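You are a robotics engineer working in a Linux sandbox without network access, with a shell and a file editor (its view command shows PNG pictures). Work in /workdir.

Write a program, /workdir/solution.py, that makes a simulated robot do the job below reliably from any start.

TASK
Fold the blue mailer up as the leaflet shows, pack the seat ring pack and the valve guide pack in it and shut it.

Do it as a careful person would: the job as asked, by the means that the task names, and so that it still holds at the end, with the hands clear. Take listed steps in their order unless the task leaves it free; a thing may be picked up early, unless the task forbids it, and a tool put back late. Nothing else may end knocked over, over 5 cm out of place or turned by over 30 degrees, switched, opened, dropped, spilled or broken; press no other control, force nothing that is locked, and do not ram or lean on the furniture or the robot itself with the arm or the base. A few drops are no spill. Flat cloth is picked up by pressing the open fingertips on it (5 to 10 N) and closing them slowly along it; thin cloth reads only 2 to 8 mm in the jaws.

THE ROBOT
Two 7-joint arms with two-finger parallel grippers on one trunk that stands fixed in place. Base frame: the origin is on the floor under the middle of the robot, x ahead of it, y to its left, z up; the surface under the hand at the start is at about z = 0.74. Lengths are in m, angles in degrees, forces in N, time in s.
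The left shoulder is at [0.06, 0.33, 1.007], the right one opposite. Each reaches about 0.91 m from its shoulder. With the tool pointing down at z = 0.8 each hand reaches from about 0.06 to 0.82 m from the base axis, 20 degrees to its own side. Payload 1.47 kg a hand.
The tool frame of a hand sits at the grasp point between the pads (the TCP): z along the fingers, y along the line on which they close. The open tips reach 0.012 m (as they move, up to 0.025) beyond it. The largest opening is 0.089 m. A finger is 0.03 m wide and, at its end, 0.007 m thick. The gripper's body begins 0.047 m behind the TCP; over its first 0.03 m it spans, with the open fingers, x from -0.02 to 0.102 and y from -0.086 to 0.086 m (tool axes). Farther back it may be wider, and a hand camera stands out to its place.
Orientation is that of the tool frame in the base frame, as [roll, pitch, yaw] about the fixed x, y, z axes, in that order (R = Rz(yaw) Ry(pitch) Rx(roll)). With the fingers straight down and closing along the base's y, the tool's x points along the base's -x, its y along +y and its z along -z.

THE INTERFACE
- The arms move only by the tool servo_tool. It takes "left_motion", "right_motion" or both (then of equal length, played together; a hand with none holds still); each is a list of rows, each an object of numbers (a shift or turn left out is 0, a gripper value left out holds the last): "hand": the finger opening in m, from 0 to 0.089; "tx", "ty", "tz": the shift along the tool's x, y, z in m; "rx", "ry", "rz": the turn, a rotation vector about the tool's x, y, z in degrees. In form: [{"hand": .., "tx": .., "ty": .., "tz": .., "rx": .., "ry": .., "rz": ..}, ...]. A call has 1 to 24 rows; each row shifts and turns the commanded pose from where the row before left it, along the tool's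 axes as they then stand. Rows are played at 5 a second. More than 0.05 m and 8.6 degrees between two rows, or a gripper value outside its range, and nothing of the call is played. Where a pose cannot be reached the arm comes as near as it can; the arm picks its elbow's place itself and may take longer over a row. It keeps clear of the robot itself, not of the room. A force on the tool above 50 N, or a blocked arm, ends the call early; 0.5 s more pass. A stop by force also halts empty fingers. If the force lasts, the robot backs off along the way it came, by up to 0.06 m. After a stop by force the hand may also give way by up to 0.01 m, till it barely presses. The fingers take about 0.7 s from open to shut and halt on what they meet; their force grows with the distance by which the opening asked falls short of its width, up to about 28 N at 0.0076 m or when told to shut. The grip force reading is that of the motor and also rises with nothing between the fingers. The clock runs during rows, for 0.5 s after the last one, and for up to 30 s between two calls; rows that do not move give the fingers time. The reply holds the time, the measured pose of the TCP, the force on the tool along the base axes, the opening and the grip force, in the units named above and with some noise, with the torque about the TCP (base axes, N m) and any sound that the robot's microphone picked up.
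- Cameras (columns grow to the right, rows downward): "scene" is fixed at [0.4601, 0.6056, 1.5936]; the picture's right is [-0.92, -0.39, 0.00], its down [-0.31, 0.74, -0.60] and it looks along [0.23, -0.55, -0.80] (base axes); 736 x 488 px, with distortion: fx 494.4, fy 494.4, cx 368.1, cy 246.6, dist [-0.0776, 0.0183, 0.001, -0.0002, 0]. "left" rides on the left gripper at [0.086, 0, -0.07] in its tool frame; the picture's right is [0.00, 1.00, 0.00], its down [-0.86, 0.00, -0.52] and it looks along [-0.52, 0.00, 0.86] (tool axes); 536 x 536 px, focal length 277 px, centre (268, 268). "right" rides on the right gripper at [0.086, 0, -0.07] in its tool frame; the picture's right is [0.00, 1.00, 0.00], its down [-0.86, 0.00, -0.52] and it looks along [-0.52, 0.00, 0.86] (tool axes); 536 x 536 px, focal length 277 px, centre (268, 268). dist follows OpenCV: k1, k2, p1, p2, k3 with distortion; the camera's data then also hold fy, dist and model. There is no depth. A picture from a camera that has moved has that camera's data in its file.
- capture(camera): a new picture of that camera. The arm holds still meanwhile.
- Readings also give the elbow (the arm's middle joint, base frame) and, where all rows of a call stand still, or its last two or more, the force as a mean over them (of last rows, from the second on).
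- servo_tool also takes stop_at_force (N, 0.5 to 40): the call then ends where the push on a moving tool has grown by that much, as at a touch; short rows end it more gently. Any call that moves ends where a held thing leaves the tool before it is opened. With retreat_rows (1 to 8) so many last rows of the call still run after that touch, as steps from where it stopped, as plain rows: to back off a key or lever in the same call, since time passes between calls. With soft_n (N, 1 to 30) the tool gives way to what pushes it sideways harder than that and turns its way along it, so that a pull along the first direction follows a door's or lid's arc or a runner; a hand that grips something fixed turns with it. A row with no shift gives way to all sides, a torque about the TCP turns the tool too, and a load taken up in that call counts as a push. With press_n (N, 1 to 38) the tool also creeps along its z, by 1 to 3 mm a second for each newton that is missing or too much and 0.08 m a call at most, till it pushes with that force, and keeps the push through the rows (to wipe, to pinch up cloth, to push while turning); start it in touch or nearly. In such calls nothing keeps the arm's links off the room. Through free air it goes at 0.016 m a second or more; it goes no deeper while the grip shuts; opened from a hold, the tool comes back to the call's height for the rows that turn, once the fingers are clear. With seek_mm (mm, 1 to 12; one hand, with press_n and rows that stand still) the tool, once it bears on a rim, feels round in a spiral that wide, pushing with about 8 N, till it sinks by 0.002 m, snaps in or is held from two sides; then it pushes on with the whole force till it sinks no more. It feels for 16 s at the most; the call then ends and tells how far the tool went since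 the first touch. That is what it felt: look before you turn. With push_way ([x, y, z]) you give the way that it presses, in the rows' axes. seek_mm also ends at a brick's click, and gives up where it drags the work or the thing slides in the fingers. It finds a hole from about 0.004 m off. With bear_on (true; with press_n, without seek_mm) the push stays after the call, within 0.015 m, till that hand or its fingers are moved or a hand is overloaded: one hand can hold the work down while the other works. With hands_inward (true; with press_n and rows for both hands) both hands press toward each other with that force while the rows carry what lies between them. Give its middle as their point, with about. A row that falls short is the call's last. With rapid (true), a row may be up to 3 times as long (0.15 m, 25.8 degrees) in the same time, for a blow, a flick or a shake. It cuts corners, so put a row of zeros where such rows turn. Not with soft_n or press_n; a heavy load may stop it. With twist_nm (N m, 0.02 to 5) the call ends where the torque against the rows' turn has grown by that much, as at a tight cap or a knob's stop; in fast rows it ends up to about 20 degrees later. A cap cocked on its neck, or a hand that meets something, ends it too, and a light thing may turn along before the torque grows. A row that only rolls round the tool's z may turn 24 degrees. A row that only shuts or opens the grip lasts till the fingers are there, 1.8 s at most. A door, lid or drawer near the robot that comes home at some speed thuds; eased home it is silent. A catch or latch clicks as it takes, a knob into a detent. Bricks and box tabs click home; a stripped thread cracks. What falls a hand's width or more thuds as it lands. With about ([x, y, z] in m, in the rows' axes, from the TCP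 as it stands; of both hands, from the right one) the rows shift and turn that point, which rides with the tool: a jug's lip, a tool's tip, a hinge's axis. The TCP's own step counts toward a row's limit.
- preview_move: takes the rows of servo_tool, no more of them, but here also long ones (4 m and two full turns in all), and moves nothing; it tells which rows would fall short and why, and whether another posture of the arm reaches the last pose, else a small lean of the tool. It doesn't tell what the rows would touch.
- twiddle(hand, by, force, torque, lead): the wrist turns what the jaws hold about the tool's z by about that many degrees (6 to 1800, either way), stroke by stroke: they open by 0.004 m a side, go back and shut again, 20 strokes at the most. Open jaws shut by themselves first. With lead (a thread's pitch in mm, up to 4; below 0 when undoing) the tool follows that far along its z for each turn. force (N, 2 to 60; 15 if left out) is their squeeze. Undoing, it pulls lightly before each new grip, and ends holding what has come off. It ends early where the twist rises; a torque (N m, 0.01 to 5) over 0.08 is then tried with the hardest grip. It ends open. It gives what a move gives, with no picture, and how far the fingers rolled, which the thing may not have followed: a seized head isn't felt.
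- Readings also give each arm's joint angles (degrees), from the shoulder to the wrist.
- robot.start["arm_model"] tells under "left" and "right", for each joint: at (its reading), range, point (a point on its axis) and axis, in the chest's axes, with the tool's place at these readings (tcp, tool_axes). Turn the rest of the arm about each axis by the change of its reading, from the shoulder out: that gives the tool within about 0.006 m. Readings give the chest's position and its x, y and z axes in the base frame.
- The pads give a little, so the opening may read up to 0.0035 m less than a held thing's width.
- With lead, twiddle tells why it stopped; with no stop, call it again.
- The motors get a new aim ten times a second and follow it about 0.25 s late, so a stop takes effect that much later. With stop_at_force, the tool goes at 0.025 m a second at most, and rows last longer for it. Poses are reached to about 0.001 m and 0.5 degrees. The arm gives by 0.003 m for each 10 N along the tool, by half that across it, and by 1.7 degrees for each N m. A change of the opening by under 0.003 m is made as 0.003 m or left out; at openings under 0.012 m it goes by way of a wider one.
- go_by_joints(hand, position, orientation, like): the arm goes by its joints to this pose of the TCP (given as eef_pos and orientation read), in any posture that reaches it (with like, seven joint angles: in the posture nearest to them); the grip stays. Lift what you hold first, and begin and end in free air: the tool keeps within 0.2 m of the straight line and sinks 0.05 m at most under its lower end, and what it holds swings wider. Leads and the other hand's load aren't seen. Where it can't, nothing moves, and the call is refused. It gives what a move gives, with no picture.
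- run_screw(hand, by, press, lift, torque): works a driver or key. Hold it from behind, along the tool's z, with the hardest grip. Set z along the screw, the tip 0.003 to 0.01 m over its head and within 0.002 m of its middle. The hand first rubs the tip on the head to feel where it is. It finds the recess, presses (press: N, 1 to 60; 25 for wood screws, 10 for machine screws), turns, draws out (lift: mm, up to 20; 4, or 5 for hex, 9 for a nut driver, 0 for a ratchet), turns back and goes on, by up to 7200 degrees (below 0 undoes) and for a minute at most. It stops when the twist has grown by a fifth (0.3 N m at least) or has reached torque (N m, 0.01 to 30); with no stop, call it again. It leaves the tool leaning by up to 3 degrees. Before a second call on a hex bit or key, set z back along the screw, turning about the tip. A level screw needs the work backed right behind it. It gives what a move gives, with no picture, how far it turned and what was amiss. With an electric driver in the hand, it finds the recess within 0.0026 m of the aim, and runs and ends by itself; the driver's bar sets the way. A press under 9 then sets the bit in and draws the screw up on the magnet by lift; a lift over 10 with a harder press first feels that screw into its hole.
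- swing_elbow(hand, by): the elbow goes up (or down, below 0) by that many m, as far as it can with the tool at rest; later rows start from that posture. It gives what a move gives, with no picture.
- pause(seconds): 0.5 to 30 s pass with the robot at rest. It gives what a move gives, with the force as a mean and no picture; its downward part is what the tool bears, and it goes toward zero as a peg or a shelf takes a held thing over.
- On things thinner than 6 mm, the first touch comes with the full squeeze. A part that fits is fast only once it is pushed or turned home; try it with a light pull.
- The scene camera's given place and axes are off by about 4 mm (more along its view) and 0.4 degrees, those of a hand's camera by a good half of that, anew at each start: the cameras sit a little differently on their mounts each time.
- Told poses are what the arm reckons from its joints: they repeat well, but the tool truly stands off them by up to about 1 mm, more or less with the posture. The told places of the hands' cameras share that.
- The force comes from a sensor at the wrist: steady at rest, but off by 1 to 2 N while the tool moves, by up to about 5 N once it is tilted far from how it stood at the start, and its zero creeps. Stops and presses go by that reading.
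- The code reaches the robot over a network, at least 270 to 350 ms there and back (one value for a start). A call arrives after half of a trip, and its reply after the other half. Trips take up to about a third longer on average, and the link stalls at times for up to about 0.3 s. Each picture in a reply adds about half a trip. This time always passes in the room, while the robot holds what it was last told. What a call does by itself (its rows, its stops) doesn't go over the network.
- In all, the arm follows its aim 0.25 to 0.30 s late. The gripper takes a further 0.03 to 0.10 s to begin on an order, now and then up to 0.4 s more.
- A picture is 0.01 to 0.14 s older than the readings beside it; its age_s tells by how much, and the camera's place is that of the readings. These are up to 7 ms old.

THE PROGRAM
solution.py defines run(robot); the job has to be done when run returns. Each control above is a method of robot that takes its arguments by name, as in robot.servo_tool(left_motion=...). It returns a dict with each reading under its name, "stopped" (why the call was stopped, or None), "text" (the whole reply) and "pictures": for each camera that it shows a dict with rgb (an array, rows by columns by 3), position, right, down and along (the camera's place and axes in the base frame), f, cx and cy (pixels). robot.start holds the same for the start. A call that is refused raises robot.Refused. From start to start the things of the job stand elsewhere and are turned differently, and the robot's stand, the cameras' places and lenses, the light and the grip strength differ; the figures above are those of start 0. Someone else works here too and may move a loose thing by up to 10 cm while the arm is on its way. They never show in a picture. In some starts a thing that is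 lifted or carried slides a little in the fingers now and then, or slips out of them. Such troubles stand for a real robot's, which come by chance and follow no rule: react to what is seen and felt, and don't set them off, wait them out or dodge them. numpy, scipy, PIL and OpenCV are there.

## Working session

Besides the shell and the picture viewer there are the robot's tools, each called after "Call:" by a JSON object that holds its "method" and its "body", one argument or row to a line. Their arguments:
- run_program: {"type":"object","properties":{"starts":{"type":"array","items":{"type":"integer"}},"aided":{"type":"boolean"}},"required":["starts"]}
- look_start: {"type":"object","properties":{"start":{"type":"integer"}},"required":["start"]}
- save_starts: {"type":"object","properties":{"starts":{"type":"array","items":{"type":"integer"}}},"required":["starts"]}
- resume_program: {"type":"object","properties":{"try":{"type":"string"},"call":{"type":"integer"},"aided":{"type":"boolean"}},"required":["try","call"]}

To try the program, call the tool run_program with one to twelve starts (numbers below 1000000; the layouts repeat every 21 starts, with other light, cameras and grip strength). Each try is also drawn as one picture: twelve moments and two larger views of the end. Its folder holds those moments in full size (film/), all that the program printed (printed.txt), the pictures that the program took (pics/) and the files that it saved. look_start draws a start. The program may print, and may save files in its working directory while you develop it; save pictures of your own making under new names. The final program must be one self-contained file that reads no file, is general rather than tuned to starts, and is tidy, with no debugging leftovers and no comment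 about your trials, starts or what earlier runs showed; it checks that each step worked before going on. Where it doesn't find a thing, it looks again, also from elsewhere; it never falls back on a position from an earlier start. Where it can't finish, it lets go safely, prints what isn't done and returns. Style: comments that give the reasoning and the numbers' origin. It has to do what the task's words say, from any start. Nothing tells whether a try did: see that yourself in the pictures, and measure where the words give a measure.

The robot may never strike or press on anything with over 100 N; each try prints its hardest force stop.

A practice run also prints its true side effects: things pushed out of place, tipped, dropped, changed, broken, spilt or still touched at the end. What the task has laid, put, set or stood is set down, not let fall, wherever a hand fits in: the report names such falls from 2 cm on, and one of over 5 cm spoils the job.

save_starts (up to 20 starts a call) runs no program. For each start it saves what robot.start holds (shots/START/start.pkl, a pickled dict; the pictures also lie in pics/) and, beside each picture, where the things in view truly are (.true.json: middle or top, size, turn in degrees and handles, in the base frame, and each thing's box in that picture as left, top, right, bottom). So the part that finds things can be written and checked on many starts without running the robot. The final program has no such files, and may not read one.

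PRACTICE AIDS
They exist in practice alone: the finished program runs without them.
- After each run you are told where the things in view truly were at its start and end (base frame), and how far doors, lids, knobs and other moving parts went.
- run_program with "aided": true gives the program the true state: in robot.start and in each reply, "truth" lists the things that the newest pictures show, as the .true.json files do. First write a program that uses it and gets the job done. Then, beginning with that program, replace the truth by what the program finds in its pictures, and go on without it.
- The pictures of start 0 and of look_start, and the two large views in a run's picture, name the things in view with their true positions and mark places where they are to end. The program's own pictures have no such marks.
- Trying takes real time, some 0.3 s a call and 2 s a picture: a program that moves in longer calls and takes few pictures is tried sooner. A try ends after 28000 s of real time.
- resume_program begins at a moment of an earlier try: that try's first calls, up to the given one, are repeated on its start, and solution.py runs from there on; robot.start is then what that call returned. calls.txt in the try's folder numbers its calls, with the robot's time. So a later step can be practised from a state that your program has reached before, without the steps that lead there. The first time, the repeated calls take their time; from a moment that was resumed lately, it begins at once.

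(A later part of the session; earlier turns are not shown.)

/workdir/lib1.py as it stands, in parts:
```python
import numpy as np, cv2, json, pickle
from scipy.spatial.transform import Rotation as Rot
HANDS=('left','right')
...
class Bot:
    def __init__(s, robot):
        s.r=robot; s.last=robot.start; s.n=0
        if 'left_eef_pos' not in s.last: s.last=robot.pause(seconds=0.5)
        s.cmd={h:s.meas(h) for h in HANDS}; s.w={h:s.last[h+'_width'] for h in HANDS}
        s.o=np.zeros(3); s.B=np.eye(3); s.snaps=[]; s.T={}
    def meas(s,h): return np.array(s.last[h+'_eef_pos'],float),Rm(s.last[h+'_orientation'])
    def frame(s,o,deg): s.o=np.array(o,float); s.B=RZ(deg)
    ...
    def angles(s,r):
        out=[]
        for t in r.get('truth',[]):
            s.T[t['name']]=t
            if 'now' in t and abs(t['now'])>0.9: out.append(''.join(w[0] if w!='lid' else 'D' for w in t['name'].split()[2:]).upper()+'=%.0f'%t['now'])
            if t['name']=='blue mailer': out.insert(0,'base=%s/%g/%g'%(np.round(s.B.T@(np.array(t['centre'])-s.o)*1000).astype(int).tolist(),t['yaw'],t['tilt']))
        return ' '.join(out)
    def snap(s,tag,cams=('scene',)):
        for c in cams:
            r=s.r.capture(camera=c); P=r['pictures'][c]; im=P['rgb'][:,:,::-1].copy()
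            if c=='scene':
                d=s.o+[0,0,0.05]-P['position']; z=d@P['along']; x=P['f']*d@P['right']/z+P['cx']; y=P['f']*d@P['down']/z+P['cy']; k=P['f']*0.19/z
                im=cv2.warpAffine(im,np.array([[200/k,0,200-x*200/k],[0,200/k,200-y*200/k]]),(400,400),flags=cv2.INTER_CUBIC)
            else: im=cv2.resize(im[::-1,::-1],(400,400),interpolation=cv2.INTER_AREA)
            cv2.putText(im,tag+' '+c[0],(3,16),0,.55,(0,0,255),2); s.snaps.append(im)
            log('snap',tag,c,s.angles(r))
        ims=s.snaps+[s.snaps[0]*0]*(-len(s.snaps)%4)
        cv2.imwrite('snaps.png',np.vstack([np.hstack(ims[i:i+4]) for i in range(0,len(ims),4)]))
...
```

View /workdir/pics/a.png

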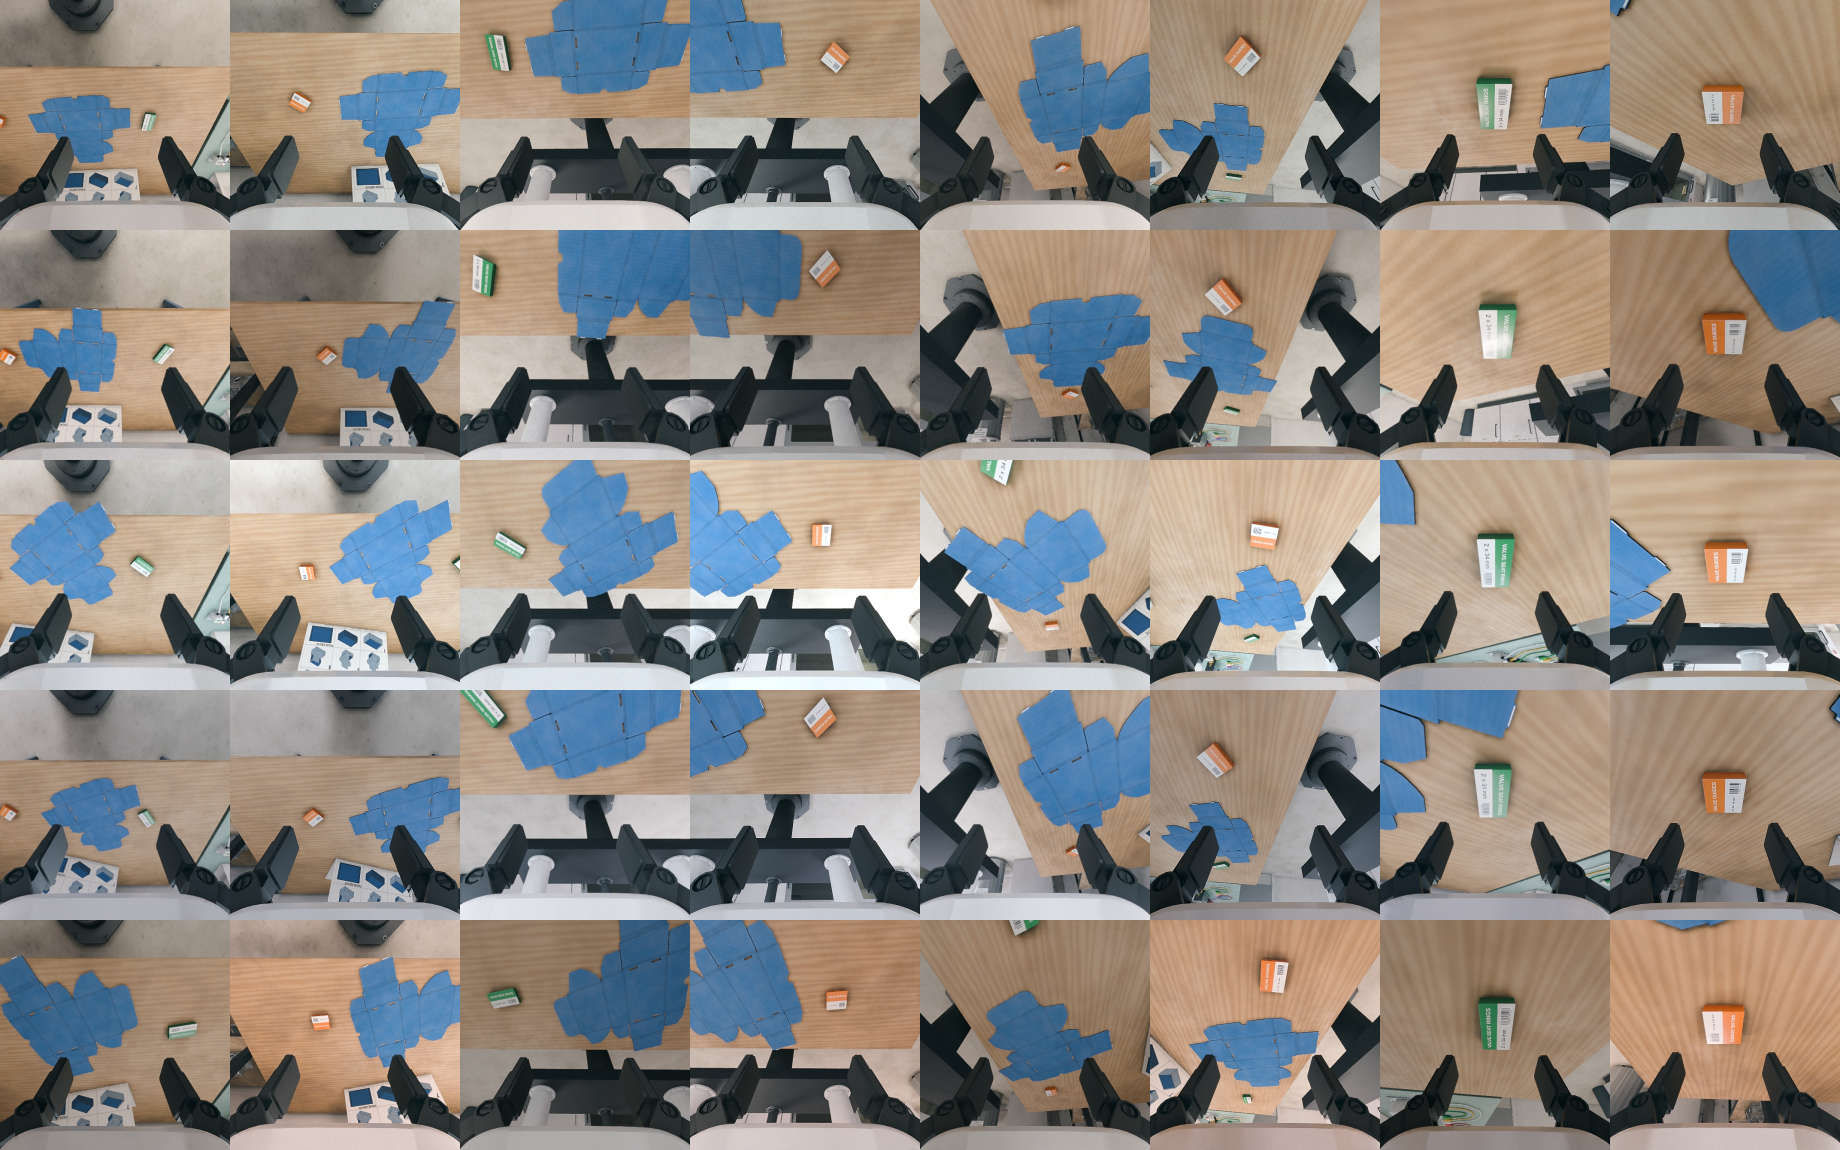

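```bash
mkdir -p /workdir/src; cd /workdir/src; cat > a_geo.py <<'E'
"""Fold a roll-end mailer from its flat blank, put two packs in it and shut it.

Folded card springs back to about 0.6 of the angle it was taken to, so every wall that has
to stand by itself is overbent first. One hand holds the work while the other folds, and
before each step the hand cameras measure where the mailer is and how its creases stand.

Units are mm, degrees and N. Heights count from the table top. In the mailer's own frame
u runs from the middle of its base toward the lid and v to the left. Hand poses are written
for the left hand and mirrored for the right one.
"""
from typing import NamedTuple

import cv2
import numpy as np
from scipy.spatial.transform import Rotation

TABLE = np.array([0.0, 0.0, 0.74])      # the table top in the base frame (m), from the task
HANDS = ('left', 'right')
OTHER = {'left': 'right', 'right': 'left'}
SIGN = {'left': 1, 'right': -1}
MIRROR = np.diag([1.0, -1.0, 1.0])


class Failed(Exception):
    """A step did not work; the text says what is not done."""


# ------------------------------------------------------------------------------ poses

def vec(*numbers):
    return np.array(numbers, float)


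def sin(degrees):
    return np.sin(np.radians(degrees))


def cos(degrees):
    return np.cos(np.radians(degrees))


def wrap(degrees, period=360):
    return (degrees + period / 2) % period - period / 2


def turn(axis, degrees):
    """Rotation matrix about a unit axis."""
    x, y, z = axis
    cross = np.array([[0, -z, y], [z, 0, -x], [-y, x, 0]])
    return np.eye(3) + sin(degrees) * cross + (1 - cos(degrees)) * cross @ cross


X, Y, Z = np.eye(3)


def lean(out=0, near=0, spin=0):
    """Axes of a left hand that points down, its wrist tilted outward and toward the robot.

    With spin 0 its camera is on the robot's side, with 180 ahead and with 270 outside.
    """
    return turn(X, -out) @ turn(Y, -near) @ turn(Z, spin) @ np.diag([-1.0, 1.0, -1.0])


def tip_length(opening):
    """How far the fingertips stand beyond the TCP: they swing on links 55 long."""
    return np.sqrt(55 ** 2 - (opening / 2 - 9) ** 2) - 30.1


class Pose(NamedTuple):
    """A hand: the point midway between its fingertips, its tool axes and its opening."""
    tip: np.ndarray
    axes: np.ndarray
    opening: float = 0.0

    @property
    def tcp(self):
        return self.tip - self.axes[:, 2] * tip_length(self.opening)

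    def shifted(self, by):
        return self._replace(tip=self.tip + by)

    def up(self, by):
        return self.shifted(Z * by)

    def back(self, by):
        return self.shifted(-self.axes[:, 2] * by)

    def opened(self, opening):
        return self._replace(opening=opening)


class Place(NamedTuple):
    """Where a thing lies on the table."""
    x: float
    y: float
    yaw: float

    @property
    def origin(self):
        return vec(self.x, self.y, 0)

    def world(self, points):
        return np.asarray(points, float) @ turn(Z, self.yaw).T + self.origin

    def local(self, points):
        return (np.asarray(points, float) - self.origin) @ turn(Z, self.yaw)

    def pose(self, hand, pose):
        """The world pose of either hand, from a left hand's pose in this frame."""
        flip = MIRROR if hand == 'right' else np.eye(3)
        axes = turn(Z, self.yaw) @ flip @ pose.axes @ flip
        return Pose(self.world(flip @ pose.tip), axes, pose.opening)


# ------------------------------------------------------------------------------ the blank

CARD = 3.0      # thickness; the face that lies on the table ends up outside


class Panel(NamedTuple):
    parent: str
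    way: tuple      # from the crease into the panel, in (u, v)
    crease: float   # the crease's distance from the middle of the base
    outline: list


def rectangle(u0, u1, v0, v1):
    return [(u0, v0), (u1, v0), (u1, v1), (u0, v1)]


def both_halves(half):
    return half + [(u, -v) for u, v in half[::-1]]


def side_panels(hand):
    s = SIGN[hand]
    ear = [(54.5, 80), (106, 80), (105, 103), (91, 127), (57, 127), (54.5, 124)]
    left = {
        'front ear': ('front', 80, [(-u, v) for u, v in ear]),
        'back ear': ('back', 80, ear),
        'outer': ('base', 83.5, rectangle(-52.5, 52.5, 83.5, 141)),
        'top': (f'{hand} outer', 141, rectangle(-49.5, 49.5, 141, 148)),
        'inner': (f'{hand} top', 148, [(-49, 148), (49, 148), (46, 203), (-46, 203)]),
        'wing': ('lid', 72, [(114, 72), (205, 72), (190, 120), (158, 120), (133, 100), (117, 82)]),
    }
    return {f'{hand} {name}': Panel(parent, (0, s), crease, [(u, s * v) for u, v in outline])
            for name, (parent, crease, outline) in left.items()}


# The flat blank, measured in close pictures of it. Parents come before their children.
PANELS = {
    'base': Panel('', (0, 0), 0, rectangle(-52.5, 52.5, -83.5, 83.5)),
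    'front': Panel('base', (-1, 0), 52.5,
                   both_halves([(-98, 0), (-101, 8), (-109, 11), (-109, 80), (-52.5, 80)])),
    'back': Panel('base', (1, 0), 52.5, rectangle(52.5, 110.5, -80, 80)),
    'lid': Panel('back', (1, 0), 110.5, rectangle(110.5, 211.5, -72, 72)),
    'tuck': Panel('lid', (1, 0), 211.5,
                  both_halves([(211.5, 66.5), (245, 66.5), (254, 64), (260.5, 57.5), (263, 48.5)])),
    **side_panels('left'),
    **side_panels('right'),
}


def fold(angles):
    """For each panel, the rotation and shift that take its flat (u, v, z) to its folded place."""
    frames = {'base': (np.eye(3), np.zeros(3))}
    for name, panel in list(PANELS.items())[1:]:
        way = vec(*panel.way, 0)
        hinge = way * panel.crease + Z * CARD / 2
        bend = turn((way[1], -way[0], 0), angles.get(name, 0))
        axes, shift = frames[panel.parent]
        frames[name] = axes @ bend, axes @ (hinge - bend @ hinge) + shift
    return frames


def on_panel(name, angles, u, v, z=0.0):
    """A point of the flat blank after folding, and the outward normal of its panel."""
    axes, shift = fold(angles)[name]
    return axes @ vec(u, v, z) + shift, -axes[:, 2]
E
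cat > b_vis.py <<'E'


# ------------------------------------------------------------------------------ seeing

def hand_boxes(opening):
    """The hand as boxes (low and high corner) in its tool frame, from the TCP."""
    inner, tip = opening / 2, tip_length(opening)
    boxes = [((-37, -55, -150), (37, 55, -47)),         # body
             ((-62, -35, -120), (-37, 35, -80)),        # motor
             ((-43, -43, -290), (43, 43, -150))]        # wrist
    for side in (1, -1):
        for start, end, thick in ((0, 38, 11), (38, 56, 23), (56, 80, 45)):     # finger, link
            y = sorted((side * inner, side * (inner + thick)))
            boxes.append(((-15, y[0], tip - end), (15, y[1], tip - start)))
    return np.array(boxes, float)


def sample(image, pixels):
    """Interpolated values of an image at (column, row) positions; 0 outside of it."""
    rows, columns = pixels[..., 1], pixels[..., 0]
    return map_coordinates(image, [rows, columns], order=1, prefilter=False)


class View:
    """One picture of a hand camera."""

    def __init__(self, hand, picture, hands, mount):
        self.hand = hand
        self.mount = mount      # correction of the told camera: shift (mm), turn (degrees)
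        self.told = (np.array(picture['position']) - TABLE) * 1000
        self.axes = np.array([picture[key] for key in ('right', 'down', 'along')], float)
        self.focal = picture['f']
        self.centre = vec(picture['cx'], picture['cy']) - 0.5
        self.rgb = picture['rgb'].astype(np.float32)
        red, _, blue = np.moveaxis(cv2.GaussianBlur(self.rgb, (0, 0), 0.6), -1, 0)
        self.blueness = blue - red
        # (B - R) / (B + R) is above 0.35 on the card and below 0.15 on the robot and the room.
        self.blue = (self.blueness > 0.22 * (blue + red) + 3).astype(np.float32)
        self.free = self.unblocked(hands)

    def camera(self, mount=None):
        mount = self.mount if mount is None else mount
        bend = Rotation.from_rotvec(mount[3:], degrees=True).as_matrix()
        return self.told + mount[:3] @ self.axes, bend @ self.axes

    def project(self, points, mount=None):
        position, axes = self.camera(mount)
        seen = (points - position) @ axes.T
        return self.focal * seen[..., :2] / np.maximum(seen[..., 2:], 1) + self.centre

    def rays(self, pixels):
        position, axes = self.camera()
        flat = (pixels - self.centre) / self.focal
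        return position, np.concatenate([flat, np.ones_like(flat[..., :1])], -1) @ axes

    def unblocked(self, hands):
        """1 where neither hand is in the picture and its border is not near."""
        rows, columns = self.blue.shape
        position, rays = self.rays(np.stack(np.meshgrid(np.arange(1.5, columns, 4),
                                                        np.arange(1.5, rows, 4)), -1))
        free = np.ones(rays.shape[:2], np.uint8)
        for pose in hands:
            start, way = (position - pose.tcp) @ pose.axes, rays @ pose.axes + 1e-9
            for box in hand_boxes(pose.opening):
                low, high = (box[0] - start) / way, (box[1] - start) / way
                enter, leave = np.minimum(low, high).max(-1), np.maximum(low, high).min(-1)
                free[(leave > enter) & (leave > 0)] = 0
        free = cv2.erode(free, np.ones((3, 3)), borderType=cv2.BORDER_CONSTANT, borderValue=0)
        return cv2.resize(free, (columns, rows), interpolation=cv2.INTER_NEAREST).astype(np.float32)


def label_blank():
    """A map of the flat blank at 2 cells per mm that holds each panel's number, else -1."""
    labels = np.full((1200, 1200), -1, np.int32)
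    for number, panel in enumerate(PANELS.values()):
        corners = np.round((np.array(panel.outline) + 300) * 2 * 8).astype(np.int32)
        cv2.fillPoly(labels, [corners], number, shift=3)
    return labels


LABELS = label_blank()


def panel_at(flat):
    cells = np.clip(np.round((flat[..., :2] + 300) * 2), 0, 1199).astype(int)
    return LABELS[cells[..., 1], cells[..., 0]]


def rim_points():
    """Points round every panel on both faces: number, (u, v, z), outward normal, cut or crease."""
    names, found = list(PANELS), []
    for number, (name, panel) in enumerate(PANELS.items()):
        corners = np.array(panel.outline, float)
        for a, b in zip(corners, np.roll(corners, -1, 0)):
            count = max(1, round(np.linalg.norm(b - a) / 5))
            normal = vec(b[1] - a[1], a[0] - b[0]) / np.linalg.norm(b - a)
            if panel_at((a + b) / 2 + normal * 1.2) == number:
                normal = -normal
            for point in a + (b - a) * ((np.arange(count) + 0.5) / count)[:, None]:
                beyond = panel_at(point + normal * 0.8)
                joined = beyond >= 0 and (names[beyond] == panel.parent
                                          or PANELS[names[beyond]].parent == name)
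                found += [(number, (*point, z), (*normal, 0), not joined) for z in (0, CARD)]
    return [np.array(column) for column in zip(*found)]


RIM_PANEL, RIM_POINT, RIM_NORMAL, RIM_CUT = rim_points()


class Shape:
    """The mailer at one place and with one set of crease angles, in the world."""

    def __init__(self, place, angles):
        frames = fold(angles).values()
        self.axes = turn(Z, place.yaw) @ np.array([axes for axes, _ in frames])
        self.shifts = place.world([shift for _, shift in frames])

    def turned(self, flat, which):
        return np.einsum('nij,nj->ni', self.axes[RIM_PANEL[which]], flat)

    def rim(self, which):
        return self.turned(RIM_POINT[which], which) + self.shifts[RIM_PANEL[which]]

    def first_hit(self, start, rays):
        """The multiple of each ray at which it first meets a face of the card."""
        nearest = np.full(len(rays), np.inf)
        for number, (axes, shift) in enumerate(zip(self.axes, self.shifts)):
            origin, way = (start - shift) @ axes, rays @ axes + 1e-9
            for face in (0, CARD):
                reach = (face - origin[2]) / way[:, 2]
                hit = (reach > 0) & (panel_at(origin + way * reach[:, None]) == number)
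                nearest[hit] = np.minimum(nearest[hit], reach[hit])
        return nearest

    def contour(self, view):
        """The rim points where this view should see blue end: numbers, pixels, outward normals.

        That is the outline against the room, and every cut edge that shows its brown flutes.
        """
        camera, _ = view.camera()
        which = np.arange(len(RIM_PANEL))
        points = self.rim(which)
        above = np.einsum('ni,ni->n', camera - points, self.axes[RIM_PANEL, :, 2]) > 0
        facing = above == (RIM_POINT[:, 2] > 0)
        which = which[(facing | ~RIM_CUT) & (sample(view.free, view.project(points)) > 0.9)]
        points = points[which]
        pixels = view.project(points)
        outward = self.turned(RIM_NORMAL[which], which)
        sheet = self.axes[RIM_PANEL[which], :, 2]
        along = view.project(points + np.cross(sheet, outward)) - pixels
        normals = along[:, ::-1] * (1, -1) / (np.linalg.norm(along, axis=1)[:, None] + 1e-9)

        def across(step):
            return ((view.project(points + step) - pixels) * normals).sum(1)

        normals *= np.sign(across(outward))[:, None]
        flutes = across(sheet * (CARD - 2 * RIM_POINT[which, 2:]))
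        in_sight = self.first_hit(camera, points - camera) > 1 - 2 / np.linalg.norm(points - camera, axis=1)
        blue_inside = np.isfinite(self.first_hit(*view.rays(pixels - 3 * normals)))
        clear_outside = np.isinf(np.minimum(self.first_hit(*view.rays(pixels + 0.8 * normals)),
                                            self.first_hit(*view.rays(pixels + 3 * normals))))
        keep = in_sight & blue_inside & (clear_outside | RIM_CUT[which] & (flutes > 2))
        return which[keep], pixels[keep], normals[keep]


def edge_offsets(view, pixels, normals, reach):
    """How far along each normal the blue really ends, within reach (px); NaN where it does not."""
    steps = np.arange(-reach - 1.5, reach + 1.6, 0.5)
    line = pixels[:, None] + normals[:, None] * steps[:, None]
    blueness, blue = sample(view.blueness, line), sample(view.blue, line)
    ends = (blue[:, :-6] - blue[:, 6:] > 0.5) & (sample(view.free, line)[:, 6:] > 0.9)
    drop = blueness[:, 2:-4] - blueness[:, 4:-2]
    best = np.argmax(drop * ends / (1 + (steps[3:-3] / reach) ** 2), axis=1)
    rows = np.arange(len(pixels))
    window = np.clip(best[:, None] + np.arange(-2, 3), 0, drop.shape[1] - 1)
    weights = np.maximum(drop[rows[:, None], window], 1e-6) ** 2
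    offsets = (steps[3:-3][window] * weights).sum(1) / weights.sum(1)
    return np.where(ends[rows, best], offsets, np.nan)


def agreement(views, place, angles, panels=None):
    """How many contour points (of these panels) the pictures confirm, and how many there are."""
    shape, confirmed, expected = Shape(place, angles), 0, 0
    numbers = [number for number, name in enumerate(PANELS) if panels is None or name in panels]
    for view in views:
        which, pixels, normals = shape.contour(view)
        mine = np.isin(RIM_PANEL[which], numbers)
        confirmed += (np.abs(edge_offsets(view, pixels[mine], normals[mine], 2)) < 2).sum()
        expected += mine.sum()
    return confirmed, expected


def search_place(views, place, angles, span, swing, step):
    """The best place on a grid round this one: blue just inside the contour and none outside."""
    shape = Shape(place, angles)
    shifts = np.stack(np.meshgrid(*[np.arange(-span, span + 1, step)] * 2, [0]), -1).reshape(-1, 3)
    yaws = place.yaw + np.arange(-swing, swing + 0.1, step / 2.5)   # a degree moves the rim 2.5 mm
    scores = np.zeros((len(yaws), len(shifts)))
    for view in views:
        which = shape.contour(view)[0]
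        which = which[::len(which) // 70 + 1]
        rim, outward = shape.rim(which), shape.turned(RIM_NORMAL[which], which) * step
        soft = cv2.blur(view.blue, (7, 7))
        for row, yaw in enumerate(yaws):
            inside, outside = (view.project(place._replace(yaw=yaw).world(place.local(points)) + shifts[:, None])
                               for points in (rim - outward, rim + outward))
            free = sample(view.free, inside) * sample(view.free, outside)
            scores[row] += (free * (sample(soft, inside) - sample(soft, outside) - 0.2)).sum(1)
    row, column = np.unravel_index(scores.argmax(), scores.shape)
    return Place(place.x + shifts[column, 0], place.y + shifts[column, 1], wrap(yaws[row]))


def refine(views, place, angles, loose=(), calibrate=False):
    """Fit the place, the loose creases and, if asked, the camera mounts to the blue's edges."""
    mounts = {view.hand: view.mount for view in views} if calibrate else {}
    start = np.concatenate([place, [angles.get(name, 0) for name in loose], *mounts.values()])
    # Doubt before looking; the mounts' is that which the task gives for the hand cameras.
    doubt = np.array([8, 8, 5] + [6] * len(loose) + [2.5, 2.5, 2.5, 0.25, 0.25, 0.25] * len(mounts))

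    def unpack(values):
        rest = values[3 + len(loose):].reshape(-1, 6)
        return Place(*values[:3]), {**angles, **dict(zip(loose, values[3:]))}, dict(zip(mounts, rest))

    def misses(values, matches):
        where, creases, tried = unpack(values)
        shape = Shape(where, creases)
        return np.concatenate([((view.project(shape.rim(which), tried.get(view.hand)) - edge) * normals).sum(1)
                               for view, which, edge, normals in matches])

    values = start.copy()
    for reach in (12, 9, 6, 4, 3, 2):
        where, creases, tried = unpack(values)
        for hand, mount in tried.items():
            mounts[hand][:] = mount
        matches = []
        for view in views:
            which, pixels, normals = Shape(where, creases).contour(view)
            offsets = edge_offsets(view, pixels, normals, reach)
            found = np.isfinite(offsets)
            matches.append((view, which[found], (pixels + normals * offsets[:, None])[found], normals[found]))
        miss = misses(values, matches)
        slopes = np.array([misses(values + nudge, matches) - miss for nudge in np.eye(len(values)) * 0.01]).T / 0.01
        step = np.zeros(len(values))
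        for _ in range(4):      # reweighted, so that false edges count little
            weights = 1 / (1 + ((miss + slopes @ step) / (reach / 3)) ** 2)
            step = -np.linalg.solve(slopes.T * weights @ slopes + np.diag(doubt ** -2.0),
                                    slopes.T * weights @ miss + (values - start) / doubt ** 2)
        values = values + step
    return unpack(values)[:2]
E
sed -i 's/^from scipy.spatial.transform import Rotation/from scipy.ndimage import map_coordinates\nfrom scipy.spatial.transform import Rotation/' a_geo.py
cd ..; cat > v0.py <<'E'
import pickle,glob,time,sys
for f in ('a_geo','b_vis'): exec(open(f'/workdir/src/{f}.py').read())
def hp(r,h):
    R=Rotation.from_euler('xyz',r[h+'_orientation'],degrees=True).as_matrix(); w=r[h+'_width']*1000
    return Pose((np.array(r[h+'_eef_pos'])-TABLE)*1000+R[:,2]*tip_length(w),R,w)
def overlay(v,place,angles,k=1):
    im=cv2.resize(np.ascontiguousarray(v.rgb[:,:,::-1]*(0.5+0.5*v.free[...,None])).astype(np.uint8),None,fx=k,fy=k,interpolation=cv2.INTER_CUBIC)
    w,p,n=Shape(place,angles).contour(v); o=edge_offsets(v,p,n,2)
    for q,g in zip(p,np.abs(o)<2): cv2.circle(im,tuple(np.round((q+.5)*k-.5).astype(int).tolist()),1,(0,255,0) if g else (0,0,255),-1)
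    return im
def load(f):
    D,T0,T=pickle.load(open(f,'rb')); M={h:np.zeros(6) for h in HANDS}
    return [View(h,P,[hp(r,g) for g in HANDS],M[h]) for tag,h,P,r in D],M,T0,T
E
cat > v1.py <<'E'
exec(open('v0.py').read())
out=[]
for f in sorted(glob.glob('runs/032*/data.pkl')):
    V,M,T0,T=load(f); t=T0['blue mailer']; t0=time.time()
    p=search_place(V[:2],Place(540,30,0),{},210,180,14); t1=time.time()
    p=search_place(V[:2],p,{},14,6,7)
    p1,_=refine(V[:6],p,{}); p2,_=refine(V[:6],p1,{},calibrate=True)
    print(f[5:16],'true',t['centre'][:2],t['yaw']+90,np.round(p1,1),np.round(p2,1),[np.round(m,2).tolist() for m in M.values()],agreement(V[:6],p2,{}),'%.1f %.1f'%(t1-t0,time.time()-t1))
    out.append((V[:6],p2))
pickle.dump(out,open('flat.pkl','wb'))
V,p=out[0]
cv2.imwrite('pics/a.png',np.hstack([overlay(V[i],p,{}) for i in (1,2,4)]))
E
python3 v1.py
```

```text
<string>:96: RuntimeWarning: invalid value encountered in divide
<string>:85: RuntimeWarning: invalid value encountered in cast
Traceback (most recent call last):
  File "/workdir/v1.py", line 1, in <module>
    exec(open('v0.py').read())
    ~~~~^^^^^^^^^^^^^^^^^^^^^^
  File "<string>", line 2, in <module>
  File "<string>", line 107, in <module>
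  File "<string>", line 97, in rim_points
  File "<string>", line 86, in panel_at
IndexError: index -9223372036854775808 is out of bounds for axis 0 with size 1200
```

View /workdir/pics/a.png

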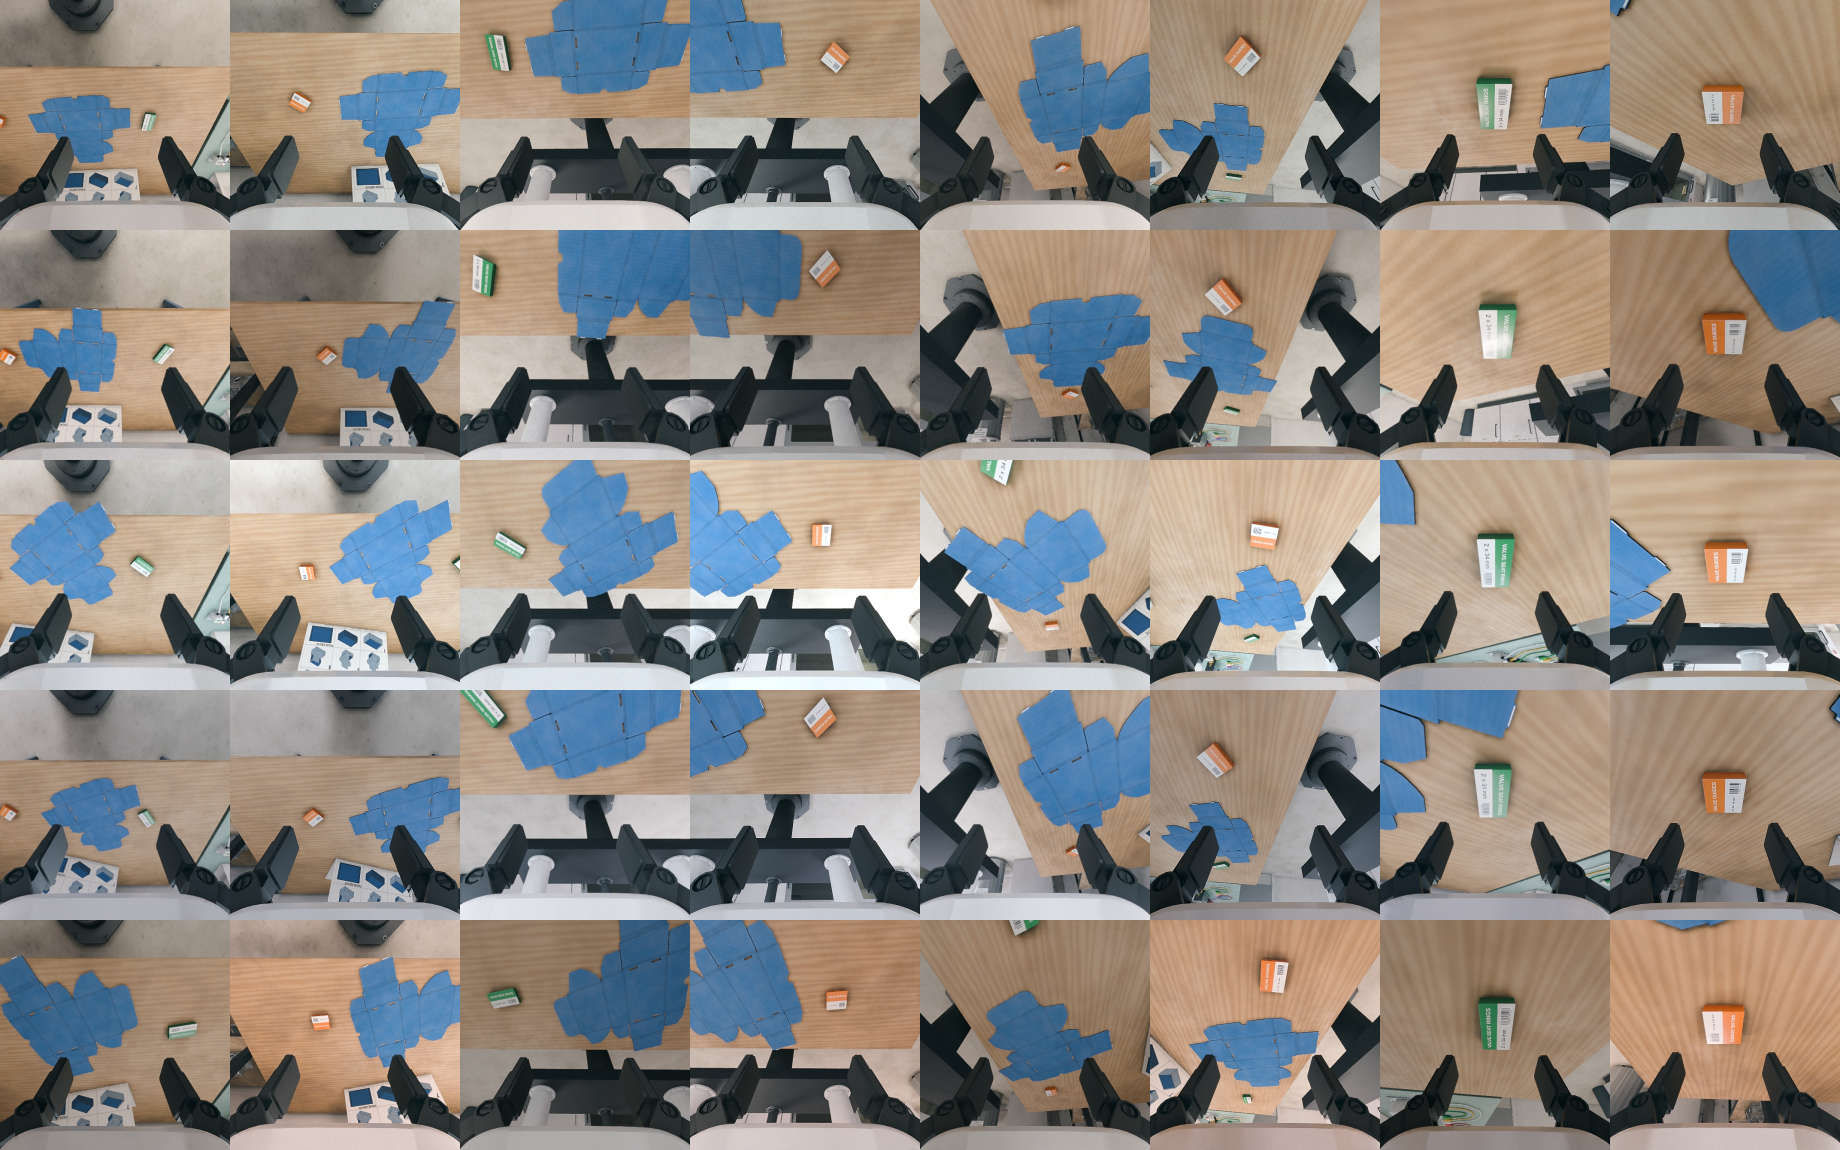

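```bash
cd /workdir; ls; ls src runs | head -80; cat src/a_geo.py
```

```text
__pycache__
chk.py
geo.py
lay.py
lib0.py
lib1.py
lib2.py
mk.sh
ops.py
ortho.py
ov.py
pics
prof.py
runs
sh.sh
shots
solution.py
src
start0
t1.py
t2.py
t3.py
v0.py
v1.py
runs:
002_start1
003_start0
004_start0
005_start0
006_start0
007_start0
008_start0
009_start0
010_start0
011_start0
012_start0
013_start0
014_start0
015_start0
016_start0
017_start0
018_start0
019_start0
020_start0
021_start0
022_start0
023_start0
024_start0
025_start0
026_start0
027_start0
028_start0
029_start0
030_start0
031_start0
032_start0
032_start1
032_start14
032_start19
032_start8

src:
a_geo.py
b_vis.py
"""Fold a roll-end mailer from its flat blank, put two packs in it and shut it.

Folded card springs back to about 0.6 of the angle it was taken to, so every wall that has
to stand by itself is overbent first. One hand holds the work while the other folds, and
before each step the hand cameras measure where the mailer is and how its creases stand.

Units are mm, degrees and N. Heights count from the table top. In the mailer's own frame
u runs from the middle of its base toward the lid and v to the left. Hand poses are written
for the left hand and mirrored for the right one.
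"""
from typing import NamedTuple

import cv2
import numpy as np
from scipy.ndimage import map_coordinates
from scipy.spatial.transform import Rotation

TABLE = np.array([0.0, 0.0, 0.74])      # the table top in the base frame (m), from the task
HANDS = ('left', 'right')
OTHER = {'left': 'right', 'right': 'left'}
SIGN = {'left': 1, 'right': -1}
MIRROR = np.diag([1.0, -1.0, 1.0])


class Failed(Exception):
    """A step did not work; the text says what is not done."""


# ------------------------------------------------------------------------------ poses

def vec(*numbers):
    return np.array(numbers, float)


def sin(degrees):
    return np.sin(np.radians(degrees))


def cos(degrees):
    return np.cos(np.radians(degrees))


def wrap(degrees, period=360):
    return (degrees + period / 2) % period - period / 2


def turn(axis, degrees):
    """Rotation matrix about a unit axis."""
    x, y, z = axis
    cross = np.array([[0, -z, y], [z, 0, -x], [-y, x, 0]])
    return np.eye(3) + sin(degrees) * cross + (1 - cos(degrees)) * cross @ cross


X, Y, Z = np.eye(3)


def lean(out=0, near=0, spin=0):
    """Axes of a left hand that points down, its wrist tilted outward and toward the robot.

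    With spin 0 its camera is on the robot's side, with 180 ahead and with 270 outside.
    """
    return turn(X, -out) @ turn(Y, -near) @ turn(Z, spin) @ np.diag([-1.0, 1.0, -1.0])


def tip_length(opening):
    """How far the fingertips stand beyond the TCP: they swing on links 55 long."""
    return np.sqrt(55 ** 2 - (opening / 2 - 9) ** 2) - 30.1


class Pose(NamedTuple):
    """A hand: the point midway between its fingertips, its tool axes and its opening."""
    tip: np.ndarray
    axes: np.ndarray
    opening: float = 0.0

    @property
    def tcp(self):
        return self.tip - self.axes[:, 2] * tip_length(self.opening)

    def shifted(self, by):
        return self._replace(tip=self.tip + by)

    def up(self, by):
        return self.shifted(Z * by)

    def back(self, by):
        return self.shifted(-self.axes[:, 2] * by)

    def opened(self, opening):
        return self._replace(opening=opening)


class Place(NamedTuple):
    """Where a thing lies on the table."""
    x: float
    y: float
    yaw: float

    @property
    def origin(self):
        return vec(self.x, self.y, 0)

    def world(self, points):
        return np.asarray(points, float) @ turn(Z, self.yaw).T + self.origin

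    def local(self, points):
        return (np.asarray(points, float) - self.origin) @ turn(Z, self.yaw)

    def pose(self, hand, pose):
        """The world pose of either hand, from a left hand's pose in this frame."""
        flip = MIRROR if hand == 'right' else np.eye(3)
        axes = turn(Z, self.yaw) @ flip @ pose.axes @ flip
        return Pose(self.world(flip @ pose.tip), axes, pose.opening)


# ------------------------------------------------------------------------------ the blank

CARD = 3.0      # thickness; the face that lies on the table ends up outside


class Panel(NamedTuple):
    parent: str
    way: tuple      # from the crease into the panel, in (u, v)
    crease: float   # the crease's distance from the middle of the base
    outline: list


def rectangle(u0, u1, v0, v1):
    return [(u0, v0), (u1, v0), (u1, v1), (u0, v1)]


def both_halves(half):
    return half + [(u, -v) for u, v in half[::-1]]


def side_panels(hand):
    s = SIGN[hand]
    ear = [(54.5, 80), (106, 80), (105, 103), (91, 127), (57, 127), (54.5, 124)]
    left = {
        'front ear': ('front', 80, [(-u, v) for u, v in ear]),
        'back ear': ('back', 80, ear),
        'outer': ('base', 83.5, rectangle(-52.5, 52.5, 83.5, 141)),
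        'top': (f'{hand} outer', 141, rectangle(-49.5, 49.5, 141, 148)),
        'inner': (f'{hand} top', 148, [(-49, 148), (49, 148), (46, 203), (-46, 203)]),
        'wing': ('lid', 72, [(114, 72), (205, 72), (190, 120), (158, 120), (133, 100), (117, 82)]),
    }
    return {f'{hand} {name}': Panel(parent, (0, s), crease, [(u, s * v) for u, v in outline])
            for name, (parent, crease, outline) in left.items()}


# The flat blank, measured in close pictures of it. Parents come before their children.
PANELS = {
    'base': Panel('', (0, 0), 0, rectangle(-52.5, 52.5, -83.5, 83.5)),
    'front': Panel('base', (-1, 0), 52.5,
                   both_halves([(-98, 0), (-101, 8), (-109, 11), (-109, 80), (-52.5, 80)])),
    'back': Panel('base', (1, 0), 52.5, rectangle(52.5, 110.5, -80, 80)),
    'lid': Panel('back', (1, 0), 110.5, rectangle(110.5, 211.5, -72, 72)),
    'tuck': Panel('lid', (1, 0), 211.5,
                  both_halves([(211.5, 66.5), (245, 66.5), (254, 64), (260.5, 57.5), (263, 48.5)])),
    **side_panels('left'),
    **side_panels('right'),
}


def fold(angles):
    """For each panel, the rotation and shift that take its flat (u, v, z) to its folded place."""
    frames = {'base': (np.eye(3), np.zeros(3))}
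    for name, panel in list(PANELS.items())[1:]:
        way = vec(*panel.way, 0)
        hinge = way * panel.crease + Z * CARD / 2
        bend = turn((way[1], -way[0], 0), angles.get(name, 0))
        axes, shift = frames[panel.parent]
        frames[name] = axes @ bend, axes @ (hinge - bend @ hinge) + shift
    return frames


def on_panel(name, angles, u, v, z=0.0):
    """A point of the flat blank after folding, and the outward normal of its panel."""
    axes, shift = fold(angles)[name]
    return axes @ vec(u, v, z) + shift, -axes[:, 2]
```

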